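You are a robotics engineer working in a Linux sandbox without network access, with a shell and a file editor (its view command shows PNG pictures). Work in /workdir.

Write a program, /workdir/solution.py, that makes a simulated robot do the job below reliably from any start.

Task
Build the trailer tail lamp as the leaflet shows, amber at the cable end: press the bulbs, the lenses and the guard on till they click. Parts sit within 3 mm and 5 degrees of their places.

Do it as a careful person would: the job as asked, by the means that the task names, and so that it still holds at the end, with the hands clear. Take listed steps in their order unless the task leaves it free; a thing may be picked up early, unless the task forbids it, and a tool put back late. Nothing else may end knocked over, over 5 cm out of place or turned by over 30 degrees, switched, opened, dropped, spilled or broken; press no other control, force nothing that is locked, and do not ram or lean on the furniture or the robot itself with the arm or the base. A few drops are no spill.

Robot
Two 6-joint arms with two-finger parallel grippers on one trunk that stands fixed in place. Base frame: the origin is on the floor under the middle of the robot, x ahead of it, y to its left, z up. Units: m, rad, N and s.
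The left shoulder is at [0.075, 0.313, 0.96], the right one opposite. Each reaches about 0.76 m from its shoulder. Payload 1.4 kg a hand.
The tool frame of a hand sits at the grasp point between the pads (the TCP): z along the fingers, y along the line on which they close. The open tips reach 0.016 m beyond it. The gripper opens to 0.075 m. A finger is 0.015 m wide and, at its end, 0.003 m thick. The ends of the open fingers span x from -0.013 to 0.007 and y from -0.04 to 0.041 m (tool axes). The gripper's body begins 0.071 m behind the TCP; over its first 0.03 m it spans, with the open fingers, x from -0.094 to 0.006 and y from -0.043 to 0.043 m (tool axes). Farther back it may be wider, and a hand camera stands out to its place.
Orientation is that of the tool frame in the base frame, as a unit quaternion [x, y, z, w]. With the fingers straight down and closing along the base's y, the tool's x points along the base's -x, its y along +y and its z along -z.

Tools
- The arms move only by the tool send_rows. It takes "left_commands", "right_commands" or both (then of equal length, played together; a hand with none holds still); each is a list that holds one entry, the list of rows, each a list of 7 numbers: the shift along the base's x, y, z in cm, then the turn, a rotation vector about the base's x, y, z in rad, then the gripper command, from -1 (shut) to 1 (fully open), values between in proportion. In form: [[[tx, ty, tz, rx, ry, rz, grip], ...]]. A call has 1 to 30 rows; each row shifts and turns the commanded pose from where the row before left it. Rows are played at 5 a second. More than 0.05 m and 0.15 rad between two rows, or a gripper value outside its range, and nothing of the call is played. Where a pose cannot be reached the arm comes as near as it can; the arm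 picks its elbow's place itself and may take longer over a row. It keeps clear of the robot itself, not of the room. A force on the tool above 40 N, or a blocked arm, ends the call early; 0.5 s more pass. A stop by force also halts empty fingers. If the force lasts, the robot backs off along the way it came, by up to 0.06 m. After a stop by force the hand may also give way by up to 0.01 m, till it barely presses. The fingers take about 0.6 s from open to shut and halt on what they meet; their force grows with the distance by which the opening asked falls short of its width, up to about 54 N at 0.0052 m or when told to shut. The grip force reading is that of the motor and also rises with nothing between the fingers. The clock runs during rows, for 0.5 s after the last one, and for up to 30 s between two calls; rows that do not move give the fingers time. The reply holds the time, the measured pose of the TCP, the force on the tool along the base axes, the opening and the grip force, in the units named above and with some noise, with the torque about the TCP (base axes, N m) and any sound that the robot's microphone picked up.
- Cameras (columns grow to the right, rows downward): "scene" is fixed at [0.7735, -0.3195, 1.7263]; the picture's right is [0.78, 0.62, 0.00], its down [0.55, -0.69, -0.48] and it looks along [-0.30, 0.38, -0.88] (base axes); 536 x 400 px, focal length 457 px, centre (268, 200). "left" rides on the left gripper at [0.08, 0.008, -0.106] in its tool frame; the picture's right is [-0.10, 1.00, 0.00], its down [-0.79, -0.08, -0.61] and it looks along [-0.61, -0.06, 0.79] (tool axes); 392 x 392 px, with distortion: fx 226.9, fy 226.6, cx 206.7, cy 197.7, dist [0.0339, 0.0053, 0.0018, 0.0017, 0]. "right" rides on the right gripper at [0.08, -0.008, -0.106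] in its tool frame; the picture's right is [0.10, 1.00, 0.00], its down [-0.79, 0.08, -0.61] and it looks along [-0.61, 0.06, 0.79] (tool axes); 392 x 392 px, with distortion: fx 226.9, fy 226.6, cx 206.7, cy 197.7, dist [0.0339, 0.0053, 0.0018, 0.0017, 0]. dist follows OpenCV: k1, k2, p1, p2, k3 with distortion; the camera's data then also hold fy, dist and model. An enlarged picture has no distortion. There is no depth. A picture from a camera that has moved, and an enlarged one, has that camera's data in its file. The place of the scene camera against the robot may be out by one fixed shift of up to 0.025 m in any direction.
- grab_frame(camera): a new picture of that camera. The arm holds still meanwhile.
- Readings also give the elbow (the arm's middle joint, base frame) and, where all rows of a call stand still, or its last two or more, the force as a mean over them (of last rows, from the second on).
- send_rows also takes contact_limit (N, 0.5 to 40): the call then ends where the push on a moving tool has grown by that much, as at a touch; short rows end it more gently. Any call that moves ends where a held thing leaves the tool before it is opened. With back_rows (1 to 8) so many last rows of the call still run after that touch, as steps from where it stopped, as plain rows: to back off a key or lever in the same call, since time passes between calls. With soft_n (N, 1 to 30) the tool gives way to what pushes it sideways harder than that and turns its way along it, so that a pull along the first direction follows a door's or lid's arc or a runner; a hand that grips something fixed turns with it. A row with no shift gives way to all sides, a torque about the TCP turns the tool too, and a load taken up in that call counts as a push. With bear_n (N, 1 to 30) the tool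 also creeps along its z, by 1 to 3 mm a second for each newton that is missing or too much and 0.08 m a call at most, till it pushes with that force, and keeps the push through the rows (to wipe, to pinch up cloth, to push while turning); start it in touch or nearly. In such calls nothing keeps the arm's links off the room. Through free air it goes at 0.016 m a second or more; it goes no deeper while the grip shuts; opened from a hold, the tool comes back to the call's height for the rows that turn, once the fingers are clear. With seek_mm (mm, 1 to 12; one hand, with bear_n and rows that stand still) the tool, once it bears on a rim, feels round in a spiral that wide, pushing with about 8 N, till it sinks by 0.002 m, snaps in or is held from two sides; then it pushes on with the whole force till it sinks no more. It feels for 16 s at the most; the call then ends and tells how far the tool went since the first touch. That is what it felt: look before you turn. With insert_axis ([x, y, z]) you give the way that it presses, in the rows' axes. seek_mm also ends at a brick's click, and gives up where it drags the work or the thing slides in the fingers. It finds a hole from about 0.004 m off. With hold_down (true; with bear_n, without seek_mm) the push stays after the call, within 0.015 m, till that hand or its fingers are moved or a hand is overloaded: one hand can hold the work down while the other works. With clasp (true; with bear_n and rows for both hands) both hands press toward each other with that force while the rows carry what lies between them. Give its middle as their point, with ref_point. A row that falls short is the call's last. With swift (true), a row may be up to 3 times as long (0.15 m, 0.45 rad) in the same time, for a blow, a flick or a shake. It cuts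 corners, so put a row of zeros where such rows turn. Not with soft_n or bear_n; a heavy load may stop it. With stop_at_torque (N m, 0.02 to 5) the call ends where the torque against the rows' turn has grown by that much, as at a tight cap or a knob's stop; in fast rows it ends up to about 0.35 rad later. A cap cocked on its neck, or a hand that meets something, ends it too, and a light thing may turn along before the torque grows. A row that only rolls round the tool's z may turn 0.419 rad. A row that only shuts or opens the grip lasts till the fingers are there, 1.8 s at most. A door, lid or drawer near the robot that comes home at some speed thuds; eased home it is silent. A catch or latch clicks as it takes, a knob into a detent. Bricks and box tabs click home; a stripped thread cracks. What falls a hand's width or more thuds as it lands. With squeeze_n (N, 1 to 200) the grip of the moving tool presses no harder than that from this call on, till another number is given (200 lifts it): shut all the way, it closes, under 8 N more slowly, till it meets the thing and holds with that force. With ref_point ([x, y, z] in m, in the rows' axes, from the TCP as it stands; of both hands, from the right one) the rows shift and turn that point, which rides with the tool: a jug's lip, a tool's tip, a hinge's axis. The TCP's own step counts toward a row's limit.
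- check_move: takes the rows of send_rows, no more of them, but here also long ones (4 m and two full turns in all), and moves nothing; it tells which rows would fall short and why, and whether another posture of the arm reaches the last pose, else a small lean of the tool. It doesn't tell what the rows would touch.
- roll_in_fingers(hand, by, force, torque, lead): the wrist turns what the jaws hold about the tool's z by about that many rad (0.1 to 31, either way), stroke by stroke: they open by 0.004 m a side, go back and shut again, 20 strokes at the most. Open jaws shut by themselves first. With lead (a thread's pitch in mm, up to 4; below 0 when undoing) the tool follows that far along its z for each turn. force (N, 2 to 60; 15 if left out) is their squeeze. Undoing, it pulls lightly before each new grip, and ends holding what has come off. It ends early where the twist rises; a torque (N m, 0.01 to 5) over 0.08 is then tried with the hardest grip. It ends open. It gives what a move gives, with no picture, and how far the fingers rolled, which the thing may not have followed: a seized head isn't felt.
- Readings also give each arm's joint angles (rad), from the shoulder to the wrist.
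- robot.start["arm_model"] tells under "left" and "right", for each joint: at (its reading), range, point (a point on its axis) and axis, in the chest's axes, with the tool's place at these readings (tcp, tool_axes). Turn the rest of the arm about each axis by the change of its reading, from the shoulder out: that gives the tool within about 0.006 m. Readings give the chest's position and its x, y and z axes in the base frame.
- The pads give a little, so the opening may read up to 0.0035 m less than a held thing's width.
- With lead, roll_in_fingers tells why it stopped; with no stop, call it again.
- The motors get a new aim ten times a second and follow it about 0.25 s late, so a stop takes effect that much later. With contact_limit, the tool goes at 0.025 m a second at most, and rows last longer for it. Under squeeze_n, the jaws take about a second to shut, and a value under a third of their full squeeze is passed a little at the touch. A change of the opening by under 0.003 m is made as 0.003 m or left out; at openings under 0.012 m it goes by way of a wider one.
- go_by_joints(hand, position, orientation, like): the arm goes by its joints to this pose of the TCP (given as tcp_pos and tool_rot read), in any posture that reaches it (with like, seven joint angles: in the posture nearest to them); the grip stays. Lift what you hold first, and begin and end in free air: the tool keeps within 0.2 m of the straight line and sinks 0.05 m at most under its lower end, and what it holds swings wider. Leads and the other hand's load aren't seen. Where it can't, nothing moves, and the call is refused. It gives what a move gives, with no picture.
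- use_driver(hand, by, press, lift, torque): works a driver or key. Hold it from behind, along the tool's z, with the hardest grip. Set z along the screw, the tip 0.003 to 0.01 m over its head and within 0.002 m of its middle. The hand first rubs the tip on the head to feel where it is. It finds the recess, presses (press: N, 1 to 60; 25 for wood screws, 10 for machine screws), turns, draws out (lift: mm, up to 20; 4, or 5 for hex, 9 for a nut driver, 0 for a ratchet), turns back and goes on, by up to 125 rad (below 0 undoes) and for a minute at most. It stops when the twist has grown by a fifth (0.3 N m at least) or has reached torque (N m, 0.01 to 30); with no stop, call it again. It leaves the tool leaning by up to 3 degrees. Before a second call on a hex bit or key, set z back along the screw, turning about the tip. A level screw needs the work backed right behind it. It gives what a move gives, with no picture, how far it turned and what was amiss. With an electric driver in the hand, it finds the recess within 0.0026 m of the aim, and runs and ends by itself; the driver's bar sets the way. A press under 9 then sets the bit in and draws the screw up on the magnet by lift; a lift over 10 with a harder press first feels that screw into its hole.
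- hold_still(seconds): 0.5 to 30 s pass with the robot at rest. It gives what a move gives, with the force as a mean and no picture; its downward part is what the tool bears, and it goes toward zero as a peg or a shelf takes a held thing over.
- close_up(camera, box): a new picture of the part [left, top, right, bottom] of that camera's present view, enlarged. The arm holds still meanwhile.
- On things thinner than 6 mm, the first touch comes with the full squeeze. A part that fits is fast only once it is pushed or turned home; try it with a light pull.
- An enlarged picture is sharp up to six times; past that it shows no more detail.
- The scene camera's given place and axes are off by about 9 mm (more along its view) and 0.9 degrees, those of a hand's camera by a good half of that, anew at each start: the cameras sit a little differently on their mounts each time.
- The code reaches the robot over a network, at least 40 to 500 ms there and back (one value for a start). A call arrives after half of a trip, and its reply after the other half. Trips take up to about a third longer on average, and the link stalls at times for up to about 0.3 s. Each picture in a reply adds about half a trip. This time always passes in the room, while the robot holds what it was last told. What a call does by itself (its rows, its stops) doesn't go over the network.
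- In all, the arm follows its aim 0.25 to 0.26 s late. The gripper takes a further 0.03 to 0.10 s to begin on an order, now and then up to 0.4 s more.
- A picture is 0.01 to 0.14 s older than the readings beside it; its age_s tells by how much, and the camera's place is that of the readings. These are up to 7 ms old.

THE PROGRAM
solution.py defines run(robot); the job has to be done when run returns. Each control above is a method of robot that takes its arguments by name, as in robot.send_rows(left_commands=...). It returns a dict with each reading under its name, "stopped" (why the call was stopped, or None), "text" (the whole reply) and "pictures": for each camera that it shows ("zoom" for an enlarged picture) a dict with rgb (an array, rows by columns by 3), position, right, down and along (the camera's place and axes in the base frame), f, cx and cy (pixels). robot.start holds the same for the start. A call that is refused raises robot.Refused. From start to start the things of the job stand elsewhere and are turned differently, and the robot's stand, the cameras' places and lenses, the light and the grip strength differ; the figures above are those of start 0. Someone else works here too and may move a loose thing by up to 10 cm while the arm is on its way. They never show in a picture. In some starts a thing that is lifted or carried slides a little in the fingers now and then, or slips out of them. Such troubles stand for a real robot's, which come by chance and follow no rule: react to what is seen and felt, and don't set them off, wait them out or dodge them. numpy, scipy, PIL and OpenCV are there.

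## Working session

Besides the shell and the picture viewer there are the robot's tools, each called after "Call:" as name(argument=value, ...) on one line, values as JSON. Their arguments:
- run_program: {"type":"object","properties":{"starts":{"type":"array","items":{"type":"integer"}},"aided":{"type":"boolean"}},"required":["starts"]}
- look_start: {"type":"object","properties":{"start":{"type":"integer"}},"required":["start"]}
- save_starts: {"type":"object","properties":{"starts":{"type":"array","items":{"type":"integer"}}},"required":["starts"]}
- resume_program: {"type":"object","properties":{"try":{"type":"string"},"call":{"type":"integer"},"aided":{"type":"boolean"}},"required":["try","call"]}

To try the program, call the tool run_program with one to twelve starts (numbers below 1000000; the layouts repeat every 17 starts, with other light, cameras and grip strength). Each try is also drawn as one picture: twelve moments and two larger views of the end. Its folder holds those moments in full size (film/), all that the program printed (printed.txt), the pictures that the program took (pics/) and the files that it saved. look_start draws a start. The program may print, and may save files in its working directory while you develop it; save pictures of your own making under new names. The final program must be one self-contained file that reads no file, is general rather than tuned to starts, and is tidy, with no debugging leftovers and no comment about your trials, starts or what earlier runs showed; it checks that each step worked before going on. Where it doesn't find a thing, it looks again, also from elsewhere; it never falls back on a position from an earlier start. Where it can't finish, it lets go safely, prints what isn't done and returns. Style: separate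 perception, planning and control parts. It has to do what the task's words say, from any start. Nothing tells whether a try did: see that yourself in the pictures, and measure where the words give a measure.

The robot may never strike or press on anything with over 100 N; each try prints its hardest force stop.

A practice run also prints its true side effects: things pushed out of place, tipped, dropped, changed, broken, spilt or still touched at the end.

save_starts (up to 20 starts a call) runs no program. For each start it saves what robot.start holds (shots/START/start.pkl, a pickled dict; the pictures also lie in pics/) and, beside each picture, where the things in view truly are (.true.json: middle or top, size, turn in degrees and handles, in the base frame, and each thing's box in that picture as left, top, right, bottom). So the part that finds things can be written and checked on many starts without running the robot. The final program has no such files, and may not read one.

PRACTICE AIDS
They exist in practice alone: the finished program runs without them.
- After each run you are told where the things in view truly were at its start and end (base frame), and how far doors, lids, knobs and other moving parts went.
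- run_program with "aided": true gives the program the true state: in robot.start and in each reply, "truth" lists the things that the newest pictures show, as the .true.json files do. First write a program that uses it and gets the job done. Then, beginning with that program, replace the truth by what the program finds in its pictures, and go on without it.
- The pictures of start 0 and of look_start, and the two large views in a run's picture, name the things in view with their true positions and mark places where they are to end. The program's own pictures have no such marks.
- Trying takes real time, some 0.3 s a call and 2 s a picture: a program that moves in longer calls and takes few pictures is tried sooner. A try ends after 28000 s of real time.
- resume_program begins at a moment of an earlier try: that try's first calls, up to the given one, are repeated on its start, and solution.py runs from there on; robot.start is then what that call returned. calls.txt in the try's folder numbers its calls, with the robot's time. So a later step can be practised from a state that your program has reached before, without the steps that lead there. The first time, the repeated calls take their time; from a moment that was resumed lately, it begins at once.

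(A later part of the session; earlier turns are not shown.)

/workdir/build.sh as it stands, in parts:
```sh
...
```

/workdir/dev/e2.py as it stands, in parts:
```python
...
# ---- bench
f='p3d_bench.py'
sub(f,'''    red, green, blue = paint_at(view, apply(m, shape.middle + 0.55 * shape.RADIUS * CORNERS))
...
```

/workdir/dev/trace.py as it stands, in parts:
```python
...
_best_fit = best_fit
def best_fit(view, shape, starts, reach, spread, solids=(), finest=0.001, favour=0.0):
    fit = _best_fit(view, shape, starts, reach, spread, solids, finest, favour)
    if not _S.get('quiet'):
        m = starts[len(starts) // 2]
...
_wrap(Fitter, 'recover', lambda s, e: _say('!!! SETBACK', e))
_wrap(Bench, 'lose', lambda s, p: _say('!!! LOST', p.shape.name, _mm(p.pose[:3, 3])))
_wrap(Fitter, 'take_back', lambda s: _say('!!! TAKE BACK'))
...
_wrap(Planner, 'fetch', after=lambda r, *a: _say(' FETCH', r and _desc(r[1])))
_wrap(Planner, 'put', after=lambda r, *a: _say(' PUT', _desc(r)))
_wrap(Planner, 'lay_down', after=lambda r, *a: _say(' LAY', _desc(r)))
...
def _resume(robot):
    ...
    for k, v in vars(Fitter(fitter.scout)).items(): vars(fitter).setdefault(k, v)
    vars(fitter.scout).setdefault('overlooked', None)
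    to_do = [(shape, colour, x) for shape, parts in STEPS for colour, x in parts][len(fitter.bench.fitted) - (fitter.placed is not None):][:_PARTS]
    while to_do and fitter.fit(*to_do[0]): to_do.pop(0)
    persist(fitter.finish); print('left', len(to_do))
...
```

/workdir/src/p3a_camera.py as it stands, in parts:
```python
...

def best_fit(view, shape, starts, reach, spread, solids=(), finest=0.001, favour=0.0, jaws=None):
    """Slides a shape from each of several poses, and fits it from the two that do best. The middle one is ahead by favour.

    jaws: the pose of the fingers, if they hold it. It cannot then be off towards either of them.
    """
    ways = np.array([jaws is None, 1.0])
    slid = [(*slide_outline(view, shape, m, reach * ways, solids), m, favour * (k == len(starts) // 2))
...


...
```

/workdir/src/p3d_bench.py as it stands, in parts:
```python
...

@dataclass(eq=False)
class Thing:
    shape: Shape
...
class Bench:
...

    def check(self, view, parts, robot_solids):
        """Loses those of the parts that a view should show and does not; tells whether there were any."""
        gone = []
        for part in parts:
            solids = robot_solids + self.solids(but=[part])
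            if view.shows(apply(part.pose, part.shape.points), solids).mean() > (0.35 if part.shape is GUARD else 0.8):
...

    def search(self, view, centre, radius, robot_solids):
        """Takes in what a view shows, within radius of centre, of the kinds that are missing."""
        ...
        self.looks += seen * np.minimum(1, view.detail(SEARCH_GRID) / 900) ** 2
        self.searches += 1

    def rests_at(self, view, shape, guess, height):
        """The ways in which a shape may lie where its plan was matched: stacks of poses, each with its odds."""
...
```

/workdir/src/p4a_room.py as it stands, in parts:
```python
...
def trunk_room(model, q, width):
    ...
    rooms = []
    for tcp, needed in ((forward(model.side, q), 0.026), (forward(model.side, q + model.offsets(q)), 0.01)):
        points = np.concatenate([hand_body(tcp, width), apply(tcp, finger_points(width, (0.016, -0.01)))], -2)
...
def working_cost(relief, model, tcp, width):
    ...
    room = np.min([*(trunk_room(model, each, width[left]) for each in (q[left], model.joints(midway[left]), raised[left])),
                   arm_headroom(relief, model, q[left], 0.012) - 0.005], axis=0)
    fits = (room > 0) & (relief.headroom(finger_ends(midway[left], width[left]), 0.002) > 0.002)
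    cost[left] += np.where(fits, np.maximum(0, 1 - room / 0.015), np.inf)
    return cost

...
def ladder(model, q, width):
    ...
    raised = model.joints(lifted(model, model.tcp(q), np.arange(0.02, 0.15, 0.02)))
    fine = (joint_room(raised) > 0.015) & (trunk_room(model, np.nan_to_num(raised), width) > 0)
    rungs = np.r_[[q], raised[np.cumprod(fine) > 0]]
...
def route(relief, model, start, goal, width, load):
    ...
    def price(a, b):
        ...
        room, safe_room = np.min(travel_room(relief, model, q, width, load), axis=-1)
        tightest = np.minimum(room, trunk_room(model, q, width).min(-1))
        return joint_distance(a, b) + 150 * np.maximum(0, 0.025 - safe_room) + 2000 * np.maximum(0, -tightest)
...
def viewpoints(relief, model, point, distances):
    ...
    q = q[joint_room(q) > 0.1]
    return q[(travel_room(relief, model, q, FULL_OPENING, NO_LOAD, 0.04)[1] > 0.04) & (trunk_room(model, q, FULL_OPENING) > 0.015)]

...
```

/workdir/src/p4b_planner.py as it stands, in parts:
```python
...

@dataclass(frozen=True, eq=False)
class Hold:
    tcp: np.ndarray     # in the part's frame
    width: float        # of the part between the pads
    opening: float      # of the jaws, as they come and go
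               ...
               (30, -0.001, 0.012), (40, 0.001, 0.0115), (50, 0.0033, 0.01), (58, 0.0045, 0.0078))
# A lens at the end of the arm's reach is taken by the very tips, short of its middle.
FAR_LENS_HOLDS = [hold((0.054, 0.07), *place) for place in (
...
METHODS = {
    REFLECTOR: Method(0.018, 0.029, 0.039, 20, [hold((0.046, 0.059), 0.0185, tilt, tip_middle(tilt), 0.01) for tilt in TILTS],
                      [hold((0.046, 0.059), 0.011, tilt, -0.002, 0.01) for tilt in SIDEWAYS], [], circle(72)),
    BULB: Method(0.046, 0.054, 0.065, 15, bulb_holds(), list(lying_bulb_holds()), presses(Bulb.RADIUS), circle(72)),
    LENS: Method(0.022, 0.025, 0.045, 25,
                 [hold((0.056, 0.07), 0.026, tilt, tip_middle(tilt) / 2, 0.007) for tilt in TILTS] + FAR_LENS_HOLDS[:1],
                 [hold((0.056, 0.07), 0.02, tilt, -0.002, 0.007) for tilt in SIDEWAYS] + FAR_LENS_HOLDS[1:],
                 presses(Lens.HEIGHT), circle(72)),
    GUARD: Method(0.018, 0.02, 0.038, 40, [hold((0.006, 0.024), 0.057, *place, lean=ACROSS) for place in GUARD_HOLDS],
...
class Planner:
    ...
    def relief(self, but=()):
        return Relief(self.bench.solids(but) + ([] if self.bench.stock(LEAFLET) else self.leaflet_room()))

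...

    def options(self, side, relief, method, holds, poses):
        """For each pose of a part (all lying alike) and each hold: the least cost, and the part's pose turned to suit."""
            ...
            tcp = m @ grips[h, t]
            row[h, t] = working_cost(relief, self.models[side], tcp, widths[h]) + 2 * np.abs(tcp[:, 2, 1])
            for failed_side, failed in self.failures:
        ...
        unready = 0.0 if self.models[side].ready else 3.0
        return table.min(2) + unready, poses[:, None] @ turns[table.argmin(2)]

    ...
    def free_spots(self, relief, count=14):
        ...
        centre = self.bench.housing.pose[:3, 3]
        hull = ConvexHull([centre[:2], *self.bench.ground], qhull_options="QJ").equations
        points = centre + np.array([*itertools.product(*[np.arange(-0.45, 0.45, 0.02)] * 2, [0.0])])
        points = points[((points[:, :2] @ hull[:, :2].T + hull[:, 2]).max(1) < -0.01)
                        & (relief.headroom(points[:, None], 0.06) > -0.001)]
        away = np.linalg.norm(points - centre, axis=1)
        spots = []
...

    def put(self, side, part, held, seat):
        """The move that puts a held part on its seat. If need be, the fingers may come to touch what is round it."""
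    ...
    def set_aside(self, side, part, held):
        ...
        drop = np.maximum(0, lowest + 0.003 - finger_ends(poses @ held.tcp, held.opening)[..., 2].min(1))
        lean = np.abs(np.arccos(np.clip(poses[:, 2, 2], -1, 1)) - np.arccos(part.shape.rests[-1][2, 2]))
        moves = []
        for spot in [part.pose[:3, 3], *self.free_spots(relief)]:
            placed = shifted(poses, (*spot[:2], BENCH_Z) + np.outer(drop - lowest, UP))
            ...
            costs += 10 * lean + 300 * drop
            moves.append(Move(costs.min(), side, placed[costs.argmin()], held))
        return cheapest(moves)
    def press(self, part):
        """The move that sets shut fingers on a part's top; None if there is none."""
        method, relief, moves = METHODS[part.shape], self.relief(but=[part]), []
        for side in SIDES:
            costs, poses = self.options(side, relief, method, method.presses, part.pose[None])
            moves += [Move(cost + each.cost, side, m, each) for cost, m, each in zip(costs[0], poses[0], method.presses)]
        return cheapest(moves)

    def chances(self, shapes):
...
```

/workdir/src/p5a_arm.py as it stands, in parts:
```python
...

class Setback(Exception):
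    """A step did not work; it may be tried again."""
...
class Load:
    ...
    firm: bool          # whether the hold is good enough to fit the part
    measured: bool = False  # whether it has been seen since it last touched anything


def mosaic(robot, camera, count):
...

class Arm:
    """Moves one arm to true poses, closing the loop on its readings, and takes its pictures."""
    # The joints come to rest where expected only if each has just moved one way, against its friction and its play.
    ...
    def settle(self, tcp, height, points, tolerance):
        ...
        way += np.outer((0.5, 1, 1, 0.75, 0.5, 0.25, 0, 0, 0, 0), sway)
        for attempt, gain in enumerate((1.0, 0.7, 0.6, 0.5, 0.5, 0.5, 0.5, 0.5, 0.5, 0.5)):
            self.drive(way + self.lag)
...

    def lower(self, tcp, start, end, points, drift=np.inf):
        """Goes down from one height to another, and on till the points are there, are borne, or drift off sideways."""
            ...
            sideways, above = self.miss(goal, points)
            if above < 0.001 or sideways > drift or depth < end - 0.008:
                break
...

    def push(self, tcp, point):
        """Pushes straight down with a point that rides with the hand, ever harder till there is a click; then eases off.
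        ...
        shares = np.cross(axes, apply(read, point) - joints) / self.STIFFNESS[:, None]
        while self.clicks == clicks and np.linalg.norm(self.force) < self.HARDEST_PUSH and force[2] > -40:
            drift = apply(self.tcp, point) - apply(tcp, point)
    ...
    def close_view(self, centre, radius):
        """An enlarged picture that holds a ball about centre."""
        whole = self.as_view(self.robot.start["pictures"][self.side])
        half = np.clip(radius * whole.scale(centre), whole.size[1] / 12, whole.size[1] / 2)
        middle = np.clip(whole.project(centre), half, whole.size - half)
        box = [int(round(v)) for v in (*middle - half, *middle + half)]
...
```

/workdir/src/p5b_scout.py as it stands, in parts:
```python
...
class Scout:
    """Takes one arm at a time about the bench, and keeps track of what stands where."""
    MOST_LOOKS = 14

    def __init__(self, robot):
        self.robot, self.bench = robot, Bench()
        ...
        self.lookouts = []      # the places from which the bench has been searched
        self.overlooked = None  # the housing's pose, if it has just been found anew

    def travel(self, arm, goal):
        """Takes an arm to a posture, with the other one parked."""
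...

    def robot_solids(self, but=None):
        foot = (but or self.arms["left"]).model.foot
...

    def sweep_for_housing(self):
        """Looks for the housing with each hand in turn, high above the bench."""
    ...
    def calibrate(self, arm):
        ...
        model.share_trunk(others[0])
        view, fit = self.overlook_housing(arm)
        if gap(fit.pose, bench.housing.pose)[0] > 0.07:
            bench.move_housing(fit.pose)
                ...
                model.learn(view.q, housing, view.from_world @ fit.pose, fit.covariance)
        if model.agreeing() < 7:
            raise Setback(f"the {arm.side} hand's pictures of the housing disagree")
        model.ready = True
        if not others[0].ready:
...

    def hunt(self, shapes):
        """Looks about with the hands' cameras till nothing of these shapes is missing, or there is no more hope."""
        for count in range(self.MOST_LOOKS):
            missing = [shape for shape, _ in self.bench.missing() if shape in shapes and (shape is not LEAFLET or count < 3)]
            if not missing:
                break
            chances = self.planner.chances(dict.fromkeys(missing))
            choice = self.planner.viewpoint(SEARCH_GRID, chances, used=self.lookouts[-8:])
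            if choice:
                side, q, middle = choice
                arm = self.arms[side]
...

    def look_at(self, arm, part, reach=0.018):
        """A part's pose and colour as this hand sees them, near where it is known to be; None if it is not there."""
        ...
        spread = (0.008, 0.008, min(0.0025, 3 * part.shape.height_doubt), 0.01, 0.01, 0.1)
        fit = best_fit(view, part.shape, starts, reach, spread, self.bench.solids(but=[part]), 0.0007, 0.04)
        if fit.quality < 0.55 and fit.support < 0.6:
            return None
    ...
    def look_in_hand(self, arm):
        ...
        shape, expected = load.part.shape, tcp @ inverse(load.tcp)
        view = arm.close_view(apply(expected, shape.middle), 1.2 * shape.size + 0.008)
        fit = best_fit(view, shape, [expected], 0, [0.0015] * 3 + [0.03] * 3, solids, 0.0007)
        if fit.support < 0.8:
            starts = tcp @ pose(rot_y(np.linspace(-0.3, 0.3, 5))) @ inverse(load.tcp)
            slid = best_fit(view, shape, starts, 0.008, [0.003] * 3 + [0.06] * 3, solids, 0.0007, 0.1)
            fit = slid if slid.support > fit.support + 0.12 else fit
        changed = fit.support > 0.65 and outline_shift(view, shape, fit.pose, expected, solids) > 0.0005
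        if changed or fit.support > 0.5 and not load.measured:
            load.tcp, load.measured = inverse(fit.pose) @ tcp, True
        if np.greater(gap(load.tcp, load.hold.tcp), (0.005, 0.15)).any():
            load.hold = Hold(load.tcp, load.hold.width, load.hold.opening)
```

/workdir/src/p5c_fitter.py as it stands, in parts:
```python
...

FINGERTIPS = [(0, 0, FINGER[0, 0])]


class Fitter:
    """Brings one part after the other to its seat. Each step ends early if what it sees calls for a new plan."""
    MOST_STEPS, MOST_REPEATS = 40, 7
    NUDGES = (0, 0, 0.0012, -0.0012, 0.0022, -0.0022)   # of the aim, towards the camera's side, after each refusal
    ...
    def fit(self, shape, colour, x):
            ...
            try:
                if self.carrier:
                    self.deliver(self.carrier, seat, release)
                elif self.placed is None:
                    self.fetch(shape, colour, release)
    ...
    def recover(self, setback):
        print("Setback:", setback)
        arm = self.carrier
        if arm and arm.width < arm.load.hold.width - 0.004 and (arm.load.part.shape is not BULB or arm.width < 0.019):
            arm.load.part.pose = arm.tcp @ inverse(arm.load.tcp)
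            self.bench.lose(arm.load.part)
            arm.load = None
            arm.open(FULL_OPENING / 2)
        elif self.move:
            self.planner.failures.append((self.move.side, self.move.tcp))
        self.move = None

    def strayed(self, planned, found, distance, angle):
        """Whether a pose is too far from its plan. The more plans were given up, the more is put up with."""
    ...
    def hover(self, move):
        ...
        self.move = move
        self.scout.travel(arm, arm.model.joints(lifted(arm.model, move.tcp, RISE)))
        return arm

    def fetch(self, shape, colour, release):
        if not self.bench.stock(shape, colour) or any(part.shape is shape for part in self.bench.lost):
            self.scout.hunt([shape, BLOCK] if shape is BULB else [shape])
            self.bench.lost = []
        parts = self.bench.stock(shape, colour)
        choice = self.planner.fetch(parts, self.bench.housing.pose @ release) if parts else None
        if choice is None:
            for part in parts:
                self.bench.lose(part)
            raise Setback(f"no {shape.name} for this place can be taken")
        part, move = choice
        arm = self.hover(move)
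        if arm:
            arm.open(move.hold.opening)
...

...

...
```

```bash
cd /workdir/dev; cat > e3.py <<'E'
from ed import *
f='p3d_bench.py'
between(f,'    def check(self, view, parts','    def search(self, view, centre','')
sub(f,'''        self.searches += 1
''','''        self.searches += 1
        self.lost = [part for part in self.lost if any(shape is part.shape for shape, _ in self.missing())]
''')
# ---- room
f='p4a_room.py'
sub(f,"for tcp, needed in ((forward(model.side, q), 0.026),","for tcp, needed in ((forward(model.side, q), 0.019),")
sub(f,'''    cost[left] += np.where(fits, np.maximum(0, 1 - room / 0.015), np.inf)
''','''    sight = np.linspace(model.camera(raised[left])[:, :3, 3], tcp[left, :3, 3], 12, axis=1)[:, :8]
    cost[left] += np.where(fits, np.maximum(0, 1.5 - room / 0.015) + 3 * (relief.headroom(sight, 0.006) < 0), np.inf)
''')
sub(f,"arm_headroom(relief, model, q[left], 0.012) - 0.005]","arm_headroom(relief, model, q[left], 0.012)]")
sub(f,"(trunk_room(model, q, FULL_OPENING) > 0.015)","(trunk_room(model, q, FULL_OPENING) > 0.022)")
sub(f,"(trunk_room(model, np.nan_to_num(raised), width) > 0)","(trunk_room(model, np.nan_to_num(raised), width) > 0.007)")
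sub(f,"tightest = np.minimum(room, trunk_room(model, q, width).min(-1))","tightest = np.minimum(room, trunk_room(model, q, width).min(-1) - 0.007)")
# ---- planner
f='p4b_planner.py'
between(f,"# A lens at the end of the arm's reach","\n\n@dataclass(frozen=True, eq=False)\nclass Method",'''# A lens that is too far for any hold is drawn nearer by its top; the hand reaches farthest when it lies on its side.
DRAGS = [Hold(pose(hand_rot(0, np.radians(tilt)) @ rot_z(roll * np.pi / 2), (beyond, 0, Lens.HEIGHT))
              @ pose(at=(0.003, -0.003 * roll, -FINGER[0, 0])), 0, 0, 200 * (0.012 - beyond))
         for tilt in (55, 62, 68, 72, 76) for roll in (-1, 1) for beyond in (0.012, 0.006, 0)]
''')
sub(f,"for tilt in TILTS] + FAR_LENS_HOLDS[:1],","for tilt in TILTS]\n                 + [hold((0.054, 0.07), 0.036, 59, -0.004, 0.008, 1)],")
sub(f,"for tilt in SIDEWAYS] + FAR_LENS_HOLDS[1:],\n                 presses(Lens.HEIGHT)","for tilt in SIDEWAYS], presses(Lens.HEIGHT)")
sub(f,"Relief(self.bench.solids(but) +","Relief(self.bench.bulk(but) +")
between(f,"        hull = ConvexHull([centre[:2]","        away = np.linalg.norm(points - centre",'''        points = centre + np.array([*itertools.product(*[np.arange(-0.45, 0.45, 0.02)] * 2, [0.0])])
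        points = points[(self.bench.beyond_ground(points) < -0.01) & (relief.headroom(points[:, None], 0.06) > -0.001)]
''')
sub(f,'''    def put(self, side, part, held, seat):''','''    def drag(self, lenses):
        """A far lens, the move that sets shut fingers on it, and the shift that draws it nearer; None if there is none."""
        choices = []
        for lens, side, swerve in itertools.product(lenses, SIDES, (0, -0.5, 0.5)):
            way = (ARM_FOOT[side] - lens.middle) * (1, 1, 0)
            if np.linalg.norm(way) < 0.68 or lens.pose[2, 2] < 0.9:
                continue
            relief, shift = self.relief(but=[lens]), rot_z(swerve) @ unit(way) * 0.06
            if relief.headroom(lens.pose[:3, 3] + np.outer((0.5, 1), shift), Lens.RADIUS + 0.006) > -0.001:
                for m, each in itertools.product(pose(rot_z(heading(-way) + np.linspace(-0.6, 0.6, 7)), lens.pose[:3, 3]), DRAGS):
                    tcp = shifted(m @ each.tcp, np.outer((0, 0.5, 1), shift))
                    cost = working_cost(relief, self.models[side], tcp, np.zeros(3)).max() + self.penalty(side, tcp[0])
                    choices.append((lens, Move(cost + each.cost + abs(swerve), side, m, each), shift))
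        return min((choice for choice in choices if choice[1].cost < np.inf), key=lambda choice: choice[1].cost, default=None)

    def take(self, part, but=()):
        """The easiest move that takes a part, for whatever purpose; None if there is none."""
        method, relief, moves = METHODS[part.shape], self.relief(but=[part, *but]), []
        holds = method.holds + method.spare_holds
        for side in SIDES:
            costs, poses = self.options(side, relief, method, holds, part.pose[None])
            moves += [Move(cost + each.cost, side, m, each) for cost, m, each in zip(costs[0], poses[0], holds)]
        return cheapest(moves)

    def clear_away(self, parts):
        """A neighbour that keeps the hands from one of the parts, and the move that takes it; None if there is none."""
        for part in parts:
            for other in self.bench.parts_near(part.middle, 0.1):
                move = other not in parts and self.take(part) is None and self.take(part, but=[other]) and self.take(other)
                if move:
                    return other, move
        return None

    def put(self, side, part, held, seat):''')
between(f,"            row[h, t] = working_cost(relief","        return table.min(2) + unready",'''            row[h, t] = working_cost(relief, self.models[side], tcp, widths[h]) + 2 * np.abs(tcp[:, 2, 1]) + self.penalty(side, tcp)
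''')
sub(f,"return table.min(2) + unready, poses","return table.min(2), poses")
sub(f,'''    def options(self, side, relief''','''    def penalty(self, side, tcp):
        """What it costs to use an arm that is not calibrated, or hand poses like those that have failed."""
        cost = 0.0 if self.models[side].ready else 3.0
        for failed_side, failed in self.failures:
            distance, angle = gap(tcp, failed)
            cost = cost + (failed_side == side) * (distance < 0.04) * np.maximum(0, 1.2 - 2 * angle)
        return cost

    def options(self, side, relief''')
between(f,"        for spot in [part.pose[:3, 3], *self.free_spots(relief)]:","            moves.append(Move(costs.min(), side, placed",'''        for spot in [*self.free_spots(relief), part.pose[:3, 3]]:
            placed = shifted(poses, (*spot[:2], BENCH_Z) + np.outer(drop - lowest, UP))
            costs = working_cost(relief, self.models[side], placed @ held.tcp, np.full(len(poses), held.opening))
            for margin, price in ((0.004, np.inf), (0.012, 4), (0.03, 2), (0.05, 1)):
                costs[relief.headroom(apply(placed, points), margin) < -0.001] += price
            costs += 10 * lean + 300 * drop + self.penalty(side, placed @ held.tcp)
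            costs += 200 * np.maximum(0, self.bench.beyond_ground(apply(placed, points)).max(1) - 0.03)
''')
sub(f,"np.arccos(part.shape.rests[-1][2, 2]))","np.arccos(part.shape.rests[-1][2, 2]))")
sub(f,'''        method, relief, moves = METHODS[part.shape], self.relief(but=[part]), []
        for side in SIDES:
            costs, poses = self.options(side, relief, method, method.presses, part.pose[None])
            moves += [Move(cost + each.cost, side, m, each) for cost, m, each in zip(costs[0], poses[0], method.presses)]
        return cheapest(moves)
''','''        return self.meet(part, METHODS[part.shape].presses)
''')
between(f,'    def take(self, part, but=()):','    def clear_away','''    def meet(self, part, holds, but=()):
        """The easiest move that meets a part in one of these holds; None if there is none."""
        relief, moves = self.relief(but=[part, *but]), []
        for side in SIDES:
            costs, poses = self.options(side, relief, METHODS[part.shape], holds, part.pose[None])
            moves += [Move(cost + each.cost, side, m, each) for cost, m, each in zip(costs[0], poses[0], holds)]
        return cheapest(moves)

''')
between(f,'        for part in parts:\n            for other in self.bench.parts_near','        return None\n\n    def put','''        def take(part, but=()):
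            return self.meet(part, METHODS[part.shape].holds + METHODS[part.shape].spare_holds, but)

        for part in parts:
            for other in self.bench.parts_near(part.middle, 0.1) if take(part) is None else []:
                move = other not in parts and take(part, but=[other]) and take(other)
                if move:
                    return other, move
''')
# ---- arm
f='p5a_arm.py'
sub(f,'''@dataclass
class Load:''','''class Blocked(Setback):
    """The hand has come down on something that was not known to be there."""


@dataclass
class Load:''')
sub(f,'''    measured: bool = False  # whether it has been seen since it last touched anything
''','''    measured: bool = False  # whether it has been seen since it last touched anything
    refusals: int = 0   # how often it would not go in, held like this
''')
sub(f,'''class Arm:
''','''def close_up(robot, camera, whole, centre, radius):
    """An enlarged picture of a ball about centre; whole is the camera's present view, or one taken from the same place."""
    half = np.clip(radius * whole.scale(centre), whole.size[1] / 12, whole.size[1] / 2)
    middle = np.clip(whole.project(centre), half, whole.size - half)
    return robot.close_up(camera=camera, box=[int(round(v)) for v in (*middle - half, *middle + half)])["pictures"]["zoom"]


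class Arm:
''')
between(f,'''        """An enlarged picture that holds a ball about centre."""''',None,'''        whole = self.as_view(self.robot.start["pictures"][self.side])
        return self.as_view(close_up(self.robot, self.side, whole, centre, radius))
''')
between(f,"        for attempt, gain in enumerate((1.0, 0.7","    def lower(",'''        lag, before = self.lag, np.inf
        for attempt, gain in enumerate((1.0, 0.7, 0.6, 0.5, 0.5, 0.5, 0.5, 0.5, 0.5, 0.5)):
            self.drive(way + self.lag)
            sideways, above = self.miss(goal, points)
            if max(sideways, abs(above) / 3) < tolerance * max(1, attempt / 3):
                return
            if above > max(0.006, 0.7 * before) and self.force[2] > 8:
                self.lag = lag
                self.glide(tcp, height, RISE)
                raise Blocked(f"something is in the way of the {self.side} hand")
            self.lag, before = np.clip(self.lag - gain * (self.q - way[-1]), -0.1, 0.1), abs(above)
        raise Setback(f"the {self.side} hand does not come to rest where it should")

''')
sub(f,"if above < 0.001 or sideways > drift or depth < end - 0.008:","if not 0.001 < above < 0.016 or sideways > drift or depth < end - 0.008:")
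between(f,"    def push(self, tcp, point):","        while self.clicks == clicks",'''    def shares(self, point):
        """How far each joint has to be sent beyond its place for each newton with which a point of the hand is to push.

        A command that just went deeper would also push sideways.
        """
        joints, axes, read = skeleton(self.side, self.q)
        return np.cross(axes, apply(read, point) - joints) / self.STIFFNESS[:, None]

    def drag(self, tcp, shift):
        """Bears lightly on what is under the fingertips, and goes by shift."""
        way = self.model.joints(shifted(tcp, np.outer(np.r_[0, 0, 0, np.linspace(0, 1, 20)], shift)))
        self.drive(way + self.lag - self.shares(FINGERTIPS[0]) @ (3 * UP))

    def push(self, tcp, point):
        """Pushes straight down with a point that rides with the hand, ever harder till there is a click; then eases off."""
        start, clicks, force, shares = backward(self.side, self.command), self.clicks, np.zeros(3), self.shares(point)
''')
sub(f,'''class Setback(Exception):''','''FINGERTIPS = [(0, 0, FINGER[0, 0])]


class Setback(Exception):''')
# ---- scout
f='p5b_scout.py'
sub(f,'''        self.overlooked = None  # the housing's pose, if it has just been found anew
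''','''        self.overlooked = None  # the housing's pose, if it has just been found anew
        self.scene_pose = given_pose(robot.start["pictures"]["scene"])
''')
between(f,"    def robot_solids(self, but=None):","    def sweep_for_housing",'''    def trunk_solids(self, arm):
        return [solid.placed(arm.model.foot) for solid in TRUNK]

    def robot_solids(self, but=None):
        return self.trunk_solids(but or self.arms["left"]) + [solid for arm in self.arms.values() if arm is not but
                                                              for solid in arm_solids(arm.model, arm.q)]

    def scene_view(self, picture):
        view = View(picture)
        view.locate(self.scene_pose @ inverse(given_pose(self.robot.start["pictures"]["scene"])) @ view.given)
        return view

    def overview(self):
        """The scene camera's whole view, with both arms out of it."""
        for arm in self.arms.values():
            self.park(arm)
        return self.scene_view(mosaic(self.robot, "scene", 3))

    def survey(self):
        """Finds the housing, and whatever else the scene camera shows."""
        view = self.overview()
        fit = find_housing(view, (0.45, 0), 0.55)
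        if fit is None:
            return self.sweep_for_housing()
        self.bench.move_housing(fit.pose)
        correction = self.bench.housing.pose @ inverse(fit.pose)
        self.scene_pose = correction @ self.scene_pose
        view.locate(correction @ view.pose)
        self.bench.search(view, self.bench.housing.middle, 0.62, self.robot_solids())

    def guard_has_moved(self, arm):
        """Checks on the guard, which is tall and easily upset, if the hand is near it. In doubt, it is sought anew."""
        bench, posture = self.bench, arm.q
        guard = next((part for part in bench.parts_near(arm.tcp[:3, 3], 0.24) if part.shape is GUARD), None)
        if guard is None:
            return False
        whole, solids = self.scene_view(self.robot.start["pictures"]["scene"]), self.robot_solids() + bench.solids(but=[guard])
        if whole.shows(apply(guard.pose, GUARD.points), solids).mean() < 0.25:
            return False
        view = self.scene_view(close_up(self.robot, "scene", whole, guard.middle, 0.17))
        starts = pose(rot_z(np.linspace(-0.04, 0.04, 3)) @ guard.pose[:3, :3], guard.pose[:3, 3])
        if best_fit(view, GUARD, starts, 0.015, [0.01] * 3 + [0.02, 0.02, 0.1], solids).support > 0.62:
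            return False
        view = self.overview()
        bench.lose(guard)
        bench.search(view, guard.middle, 0.2, self.robot_solids())
        if any(np.abs(apply(inverse(guard.pose) @ found.pose, GUARD.feet)[:, 1]).max() < 0.012
               and gap(found.pose, guard.pose)[0] < 0.015 for found in bench.stock(GUARD)):
            self.move(arm, posture)
            return False
        return True

''')
sub(f,'''        view, fit = self.overlook_housing(arm)
        if gap(fit.pose, bench.housing.pose)[0] > 0.07:''','''        known, (view, fit) = bench.housing.pose, self.overlook_housing(arm)
        if gap(fit.pose, known)[0] > 0.07:''')
sub(f,'''        if model.agreeing() < 7:
''','''        if model.agreeing() < 7:
            bench.move_housing(known)
''')
sub(f,'''            if not missing:
                break
            chances =''','''            if not missing:
                break
            if count == 4:
                self.bench.search(self.overview(), self.bench.housing.middle, 0.62, self.robot_solids())
                continue
            chances =''')
sub(f,'''"""Looks about with the hands' cameras till nothing of these shapes is missing, or there is no more hope."""
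        for count in range(self.MOST_LOOKS):''','''"""Looks about, mostly with the hands' cameras, till nothing of these shapes is missing."""
        for count in range(most_looks):''')
sub(f,"def hunt(self, shapes):","def hunt(self, shapes, most_looks=14):")
sub(f,'''    MOST_LOOKS = 14

''','''
''')
sub(f,'''    def look_at(self, arm, part, reach=0.018):''','''    def is_hidden(self, arm, part):
        """Whether the trunk or another thing stands between a hand's camera and a part."""
        points, eye = part.middle + 0.01 * CORNERS, arm.model.camera(arm.q)[:3, 3]
        return np.any([solid.hides(points, eye) for solid in self.trunk_solids(arm) + self.bench.solids(but=[part])], 0).mean() > 0.5

    def look_at(self, arm, part, reach=0.018):''')
sub(f,'''        fit = best_fit(view, part.shape, starts, reach, spread, self.bench.solids(but=[part]), 0.0007, 0.04)
''','''        solids = self.trunk_solids(arm)[:1] + self.bench.solids(but=[part])
        fit = best_fit(view, part.shape, starts, reach, spread, solids, 0.0007, 0.04)
''')
between(f,"        view = arm.close_view(apply(expected, shape.middle)","        changed = fit.support > 0.65",'''        view = arm.close_view(apply(expected, shape.middle), 1.2 * shape.size + 0.008)
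        jaws, play = (tcp, 0.0004) if load.firm else (None, 0.003)
        if load.firm:       # its middle is midway between the pads
            expected = shifted(expected, -apply(inverse(load.tcp), shape.middle)[1] * tcp[:3, 1])
        fit = best_fit(view, shape, [expected], 0, [0.0015, min(play, 0.0015), 0.0015] + [0.03] * 3, solids, 0.0007, 0, jaws)
        if fit.support < 0.8:
            slides = [pose(rot_y(turn), (0, 0, depth)) for depth in (-0.004, 0, 0.005) for turn in np.linspace(-0.3, 0.3, 5)]
            starts = tcp @ np.array(slides) @ inverse(tcp) @ expected
            slid = best_fit(view, shape, starts, 0.008, [0.003, play, 0.003] + [0.06] * 3, solids, 0.0007, 0.1, jaws)
            fit = slid if slid.support > fit.support + 0.12 else fit
''')
# ---- fitter
f='p5c_fitter.py'
sub(f,'''FINGERTIPS = [(0, 0, FINGER[0, 0])]


''','')
sub(f,"MOST_STEPS, MOST_REPEATS = 40, 7","MOST_STEPS, MOST_REPEATS = 50, 10")
sub(f,'''                if self.carrier:
                    self.deliver(self.carrier, seat, release)
''','''                arm = self.carrier
                if arm and (arm.load.part.shape, arm.load.part.colour) != (shape, colour):
                    self.set_aside(arm)
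                elif arm:
                    self.deliver(arm, seat, release)
''')
sub(f,'''        elif self.move:
            self.planner.failures.append((self.move.side, self.move.tcp))
''','''        elif self.move:
            self.planner.failures.append((self.move.side, self.move.tcp))
            for part in self.bench.parts_near(self.move.tcp[:3, 3], 0.17) if isinstance(setback, Blocked) else []:
                self.bench.lose(part)
''')
sub(f,'''move.tcp, RISE)))
        return arm
''','''move.tcp, RISE)))
        if self.scout.guard_has_moved(arm):
            self.move = None
            raise Setback("the guard has been moved")
        return arm
''')
between(f,"    def fetch(self, shape, colour, release):","    def grasp(self",'''    def fetch(self, shape, colour, release):
        """Takes a part of this kind; or, if none can be had as it stands, does something about that."""
        bench, planner = self.bench, self.planner
        shapes = [part.shape for part in bench.lost]
        if not bench.stock(shape, colour) or shape in shapes:
            self.scout.hunt([shape, BLOCK] if shape is BULB else [shape])
        if bench.searches < 8:
            self.scout.hunt(shapes + [BLOCK] * (BULB in shapes), most_looks=6)
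        parts = bench.stock(shape, colour)
        choice = planner.fetch(parts, bench.housing.pose @ release) if parts else None
        dragging = shape is LENS and (choice is None or choice[1].cost > Planner.RELAY + 2) and planner.drag(parts)
        if dragging:
            return self.drag(*dragging)
        choice = choice or planner.clear_away(parts)
        if choice is None:
            for part in parts:
                bench.lose(part, refuted=True)
            raise Setback(f"no {shape.name} for this place can be taken")
        part, move = choice
        arm = self.hover(move)
        if arm:
            arm.open(move.hold.opening)
            tcp = self.line_up(arm, part, move, 0.001)
            if tcp is not None:
                self.grasp(arm, part, move.hold, tcp)

    def line_up(self, arm, part, move, tolerance):
        """Brings the hand above a part, by eye. Gives its working pose; None if the plan no longer fits."""
        planned, aim = part.pose, None
        for _ in range(4):
            if self.scout.is_hidden(arm, part):
                break
            seen = self.scout.look_at(arm, part)
            if seen is None or seen.colour != part.colour:
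                return self.bench.lose(part, refuted=seen is None)
            part.pose = at_rest(part.shape, seen.pose)
            if self.strayed(planned, part.pose, 0.006, 0.12):
                return None
            tcp = seen.pose @ inverse(planned) @ move.tcp
            if aim is not None and gap(tcp, aim)[0] < 1.5 * tolerance:
                return tcp
            aim = tcp
            arm.settle(aim, self.APPROACH, FINGERTIPS, tolerance)
        if aim is None:
            raise Setback(f"the {part.shape.name} is hidden from this side")
        return aim

    def drag(self, lens, move, shift):
        arm = self.hover(move)
        if arm:
            arm.shut(40)
            tcp = self.line_up(arm, lens, move, 0.0025)
            if tcp is not None:
                arm.glide(tcp, self.APPROACH, -0.003, step=0.003)
                arm.drag(tcp, shift)
                arm.glide(shifted(tcp, shift), 0, RISE)
                lens.pose, self.replans = shifted(lens.pose, 0.75 * shift), 0

''')
sub(f,"            arm.shut(method.squeeze)\n","            arm.shut(6 if part.shape is BULB and held not in method.holds else method.squeeze)\n")
sub(f,'''        if arm.load is None:
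            raise Setback(f"the fingers missed the {part.shape.name}")''','''        if arm.load is None:
            raise (Blocked if above > 0.008 else Setback)(f"the fingers missed the {part.shape.name}")''')
sub(f,"        if put.cost < np.inf:\n            return self.insert","        if put.cost < np.inf and load.refusals < 4:\n            return self.insert")
sub(f,'''        arm.lower(tcp, 0.015, -0.001, FINGERTIPS)
''','''        if arm.lower(tcp, 0.015, -0.001, FINGERTIPS)[1] > 0.01:
            arm.glide(tcp, 0.004, RISE)
            raise Blocked(f"the place for the {part.shape.name} is taken")
''')
sub(f,"self.refusals, load.measured = self.refusals + 1, False","self.refusals, load.refusals, load.measured = self.refusals + 1, load.refusals + 1, False")
f='/workdir/dev/trace.py'
sub(f,"def best_fit(view, shape, starts, reach, spread, solids=(), finest=0.001, favour=0.0):\n    fit = _best_fit(view, shape, starts, reach, spread, solids, finest, favour)\n    if not _S.get('quiet'):",
"def best_fit(view, shape, starts, reach, spread, solids=(), finest=0.001, favour=0.0, jaws=None):\n    fit = _best_fit(view, shape, starts, reach, spread, solids, finest, favour, jaws)\n    if not view.arm and not _S.get('quiet'):\n        _say('    scene guard %.2f' % fit.support, _mm(fit.pose[:3, 3] - starts[1][:3, 3]))\n        _LOG.append(dict(call=_S['robot'].n, cam='scene', eye=view.pose, shape='guard', starts=starts, fit=fit.pose, support=fit.support, blinds=[], held=False, things=[(t.shape.name, t.pose) for t in _S['scout'].bench.things()], robot=[(s.points, s.planes) for s in _S['scout'].robot_solids()]))\n    elif not _S.get('quiet'):")
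sub(f,"lambda s, p: _say('!!! LOST'","lambda s, p, refuted=False: _say('!!! LOST'")
sub(f,"_wrap(Planner, 'put',","_wrap(Planner, 'drag', after=lambda r, *a: _say(' DRAG', r and (_desc(r[1]), _mm(r[2]))))\n_wrap(Planner, 'clear_away', after=lambda r, *a: _say(' CLEAR', r and (r[0].shape.name, _desc(r[1]))))\n_wrap(Planner, 'put',")
sub(f,"    vars(fitter.scout).setdefault('overlooked', None)\n","    vars(fitter.scout).setdefault('overlooked', None)\n    vars(fitter.scout).setdefault('scene_pose', _SCENE if '_SCENE' in globals() else None)\n")
E
python3 e3.py && cd .. && ./build.sh
```

```text
2402 solution.py
```

```bash
cd /workdir && ./build.sh && wc -l solution.py src/*.py && ls runs | tail -5
```

```text
2402 solution.py
  2402 solution.py
    17 src/p0_head.py
   143 src/p1_geometry.py
   123 src/p2_kinematics.py
   307 src/p3a_camera.py
   162 src/p3b_shapes.py
   100 src/p3c_parts.py
   192 src/p3d_bench.py
   168 src/p4a_room.py
   335 src/p4b_planner.py
   208 src/p5a_arm.py
   210 src/p5b_scout.py
   280 src/p5c_fitter.py
    39 src/p6_job.py
  4686 total
030_start46
030_start48
030_start49
030_start50
031_start36
```

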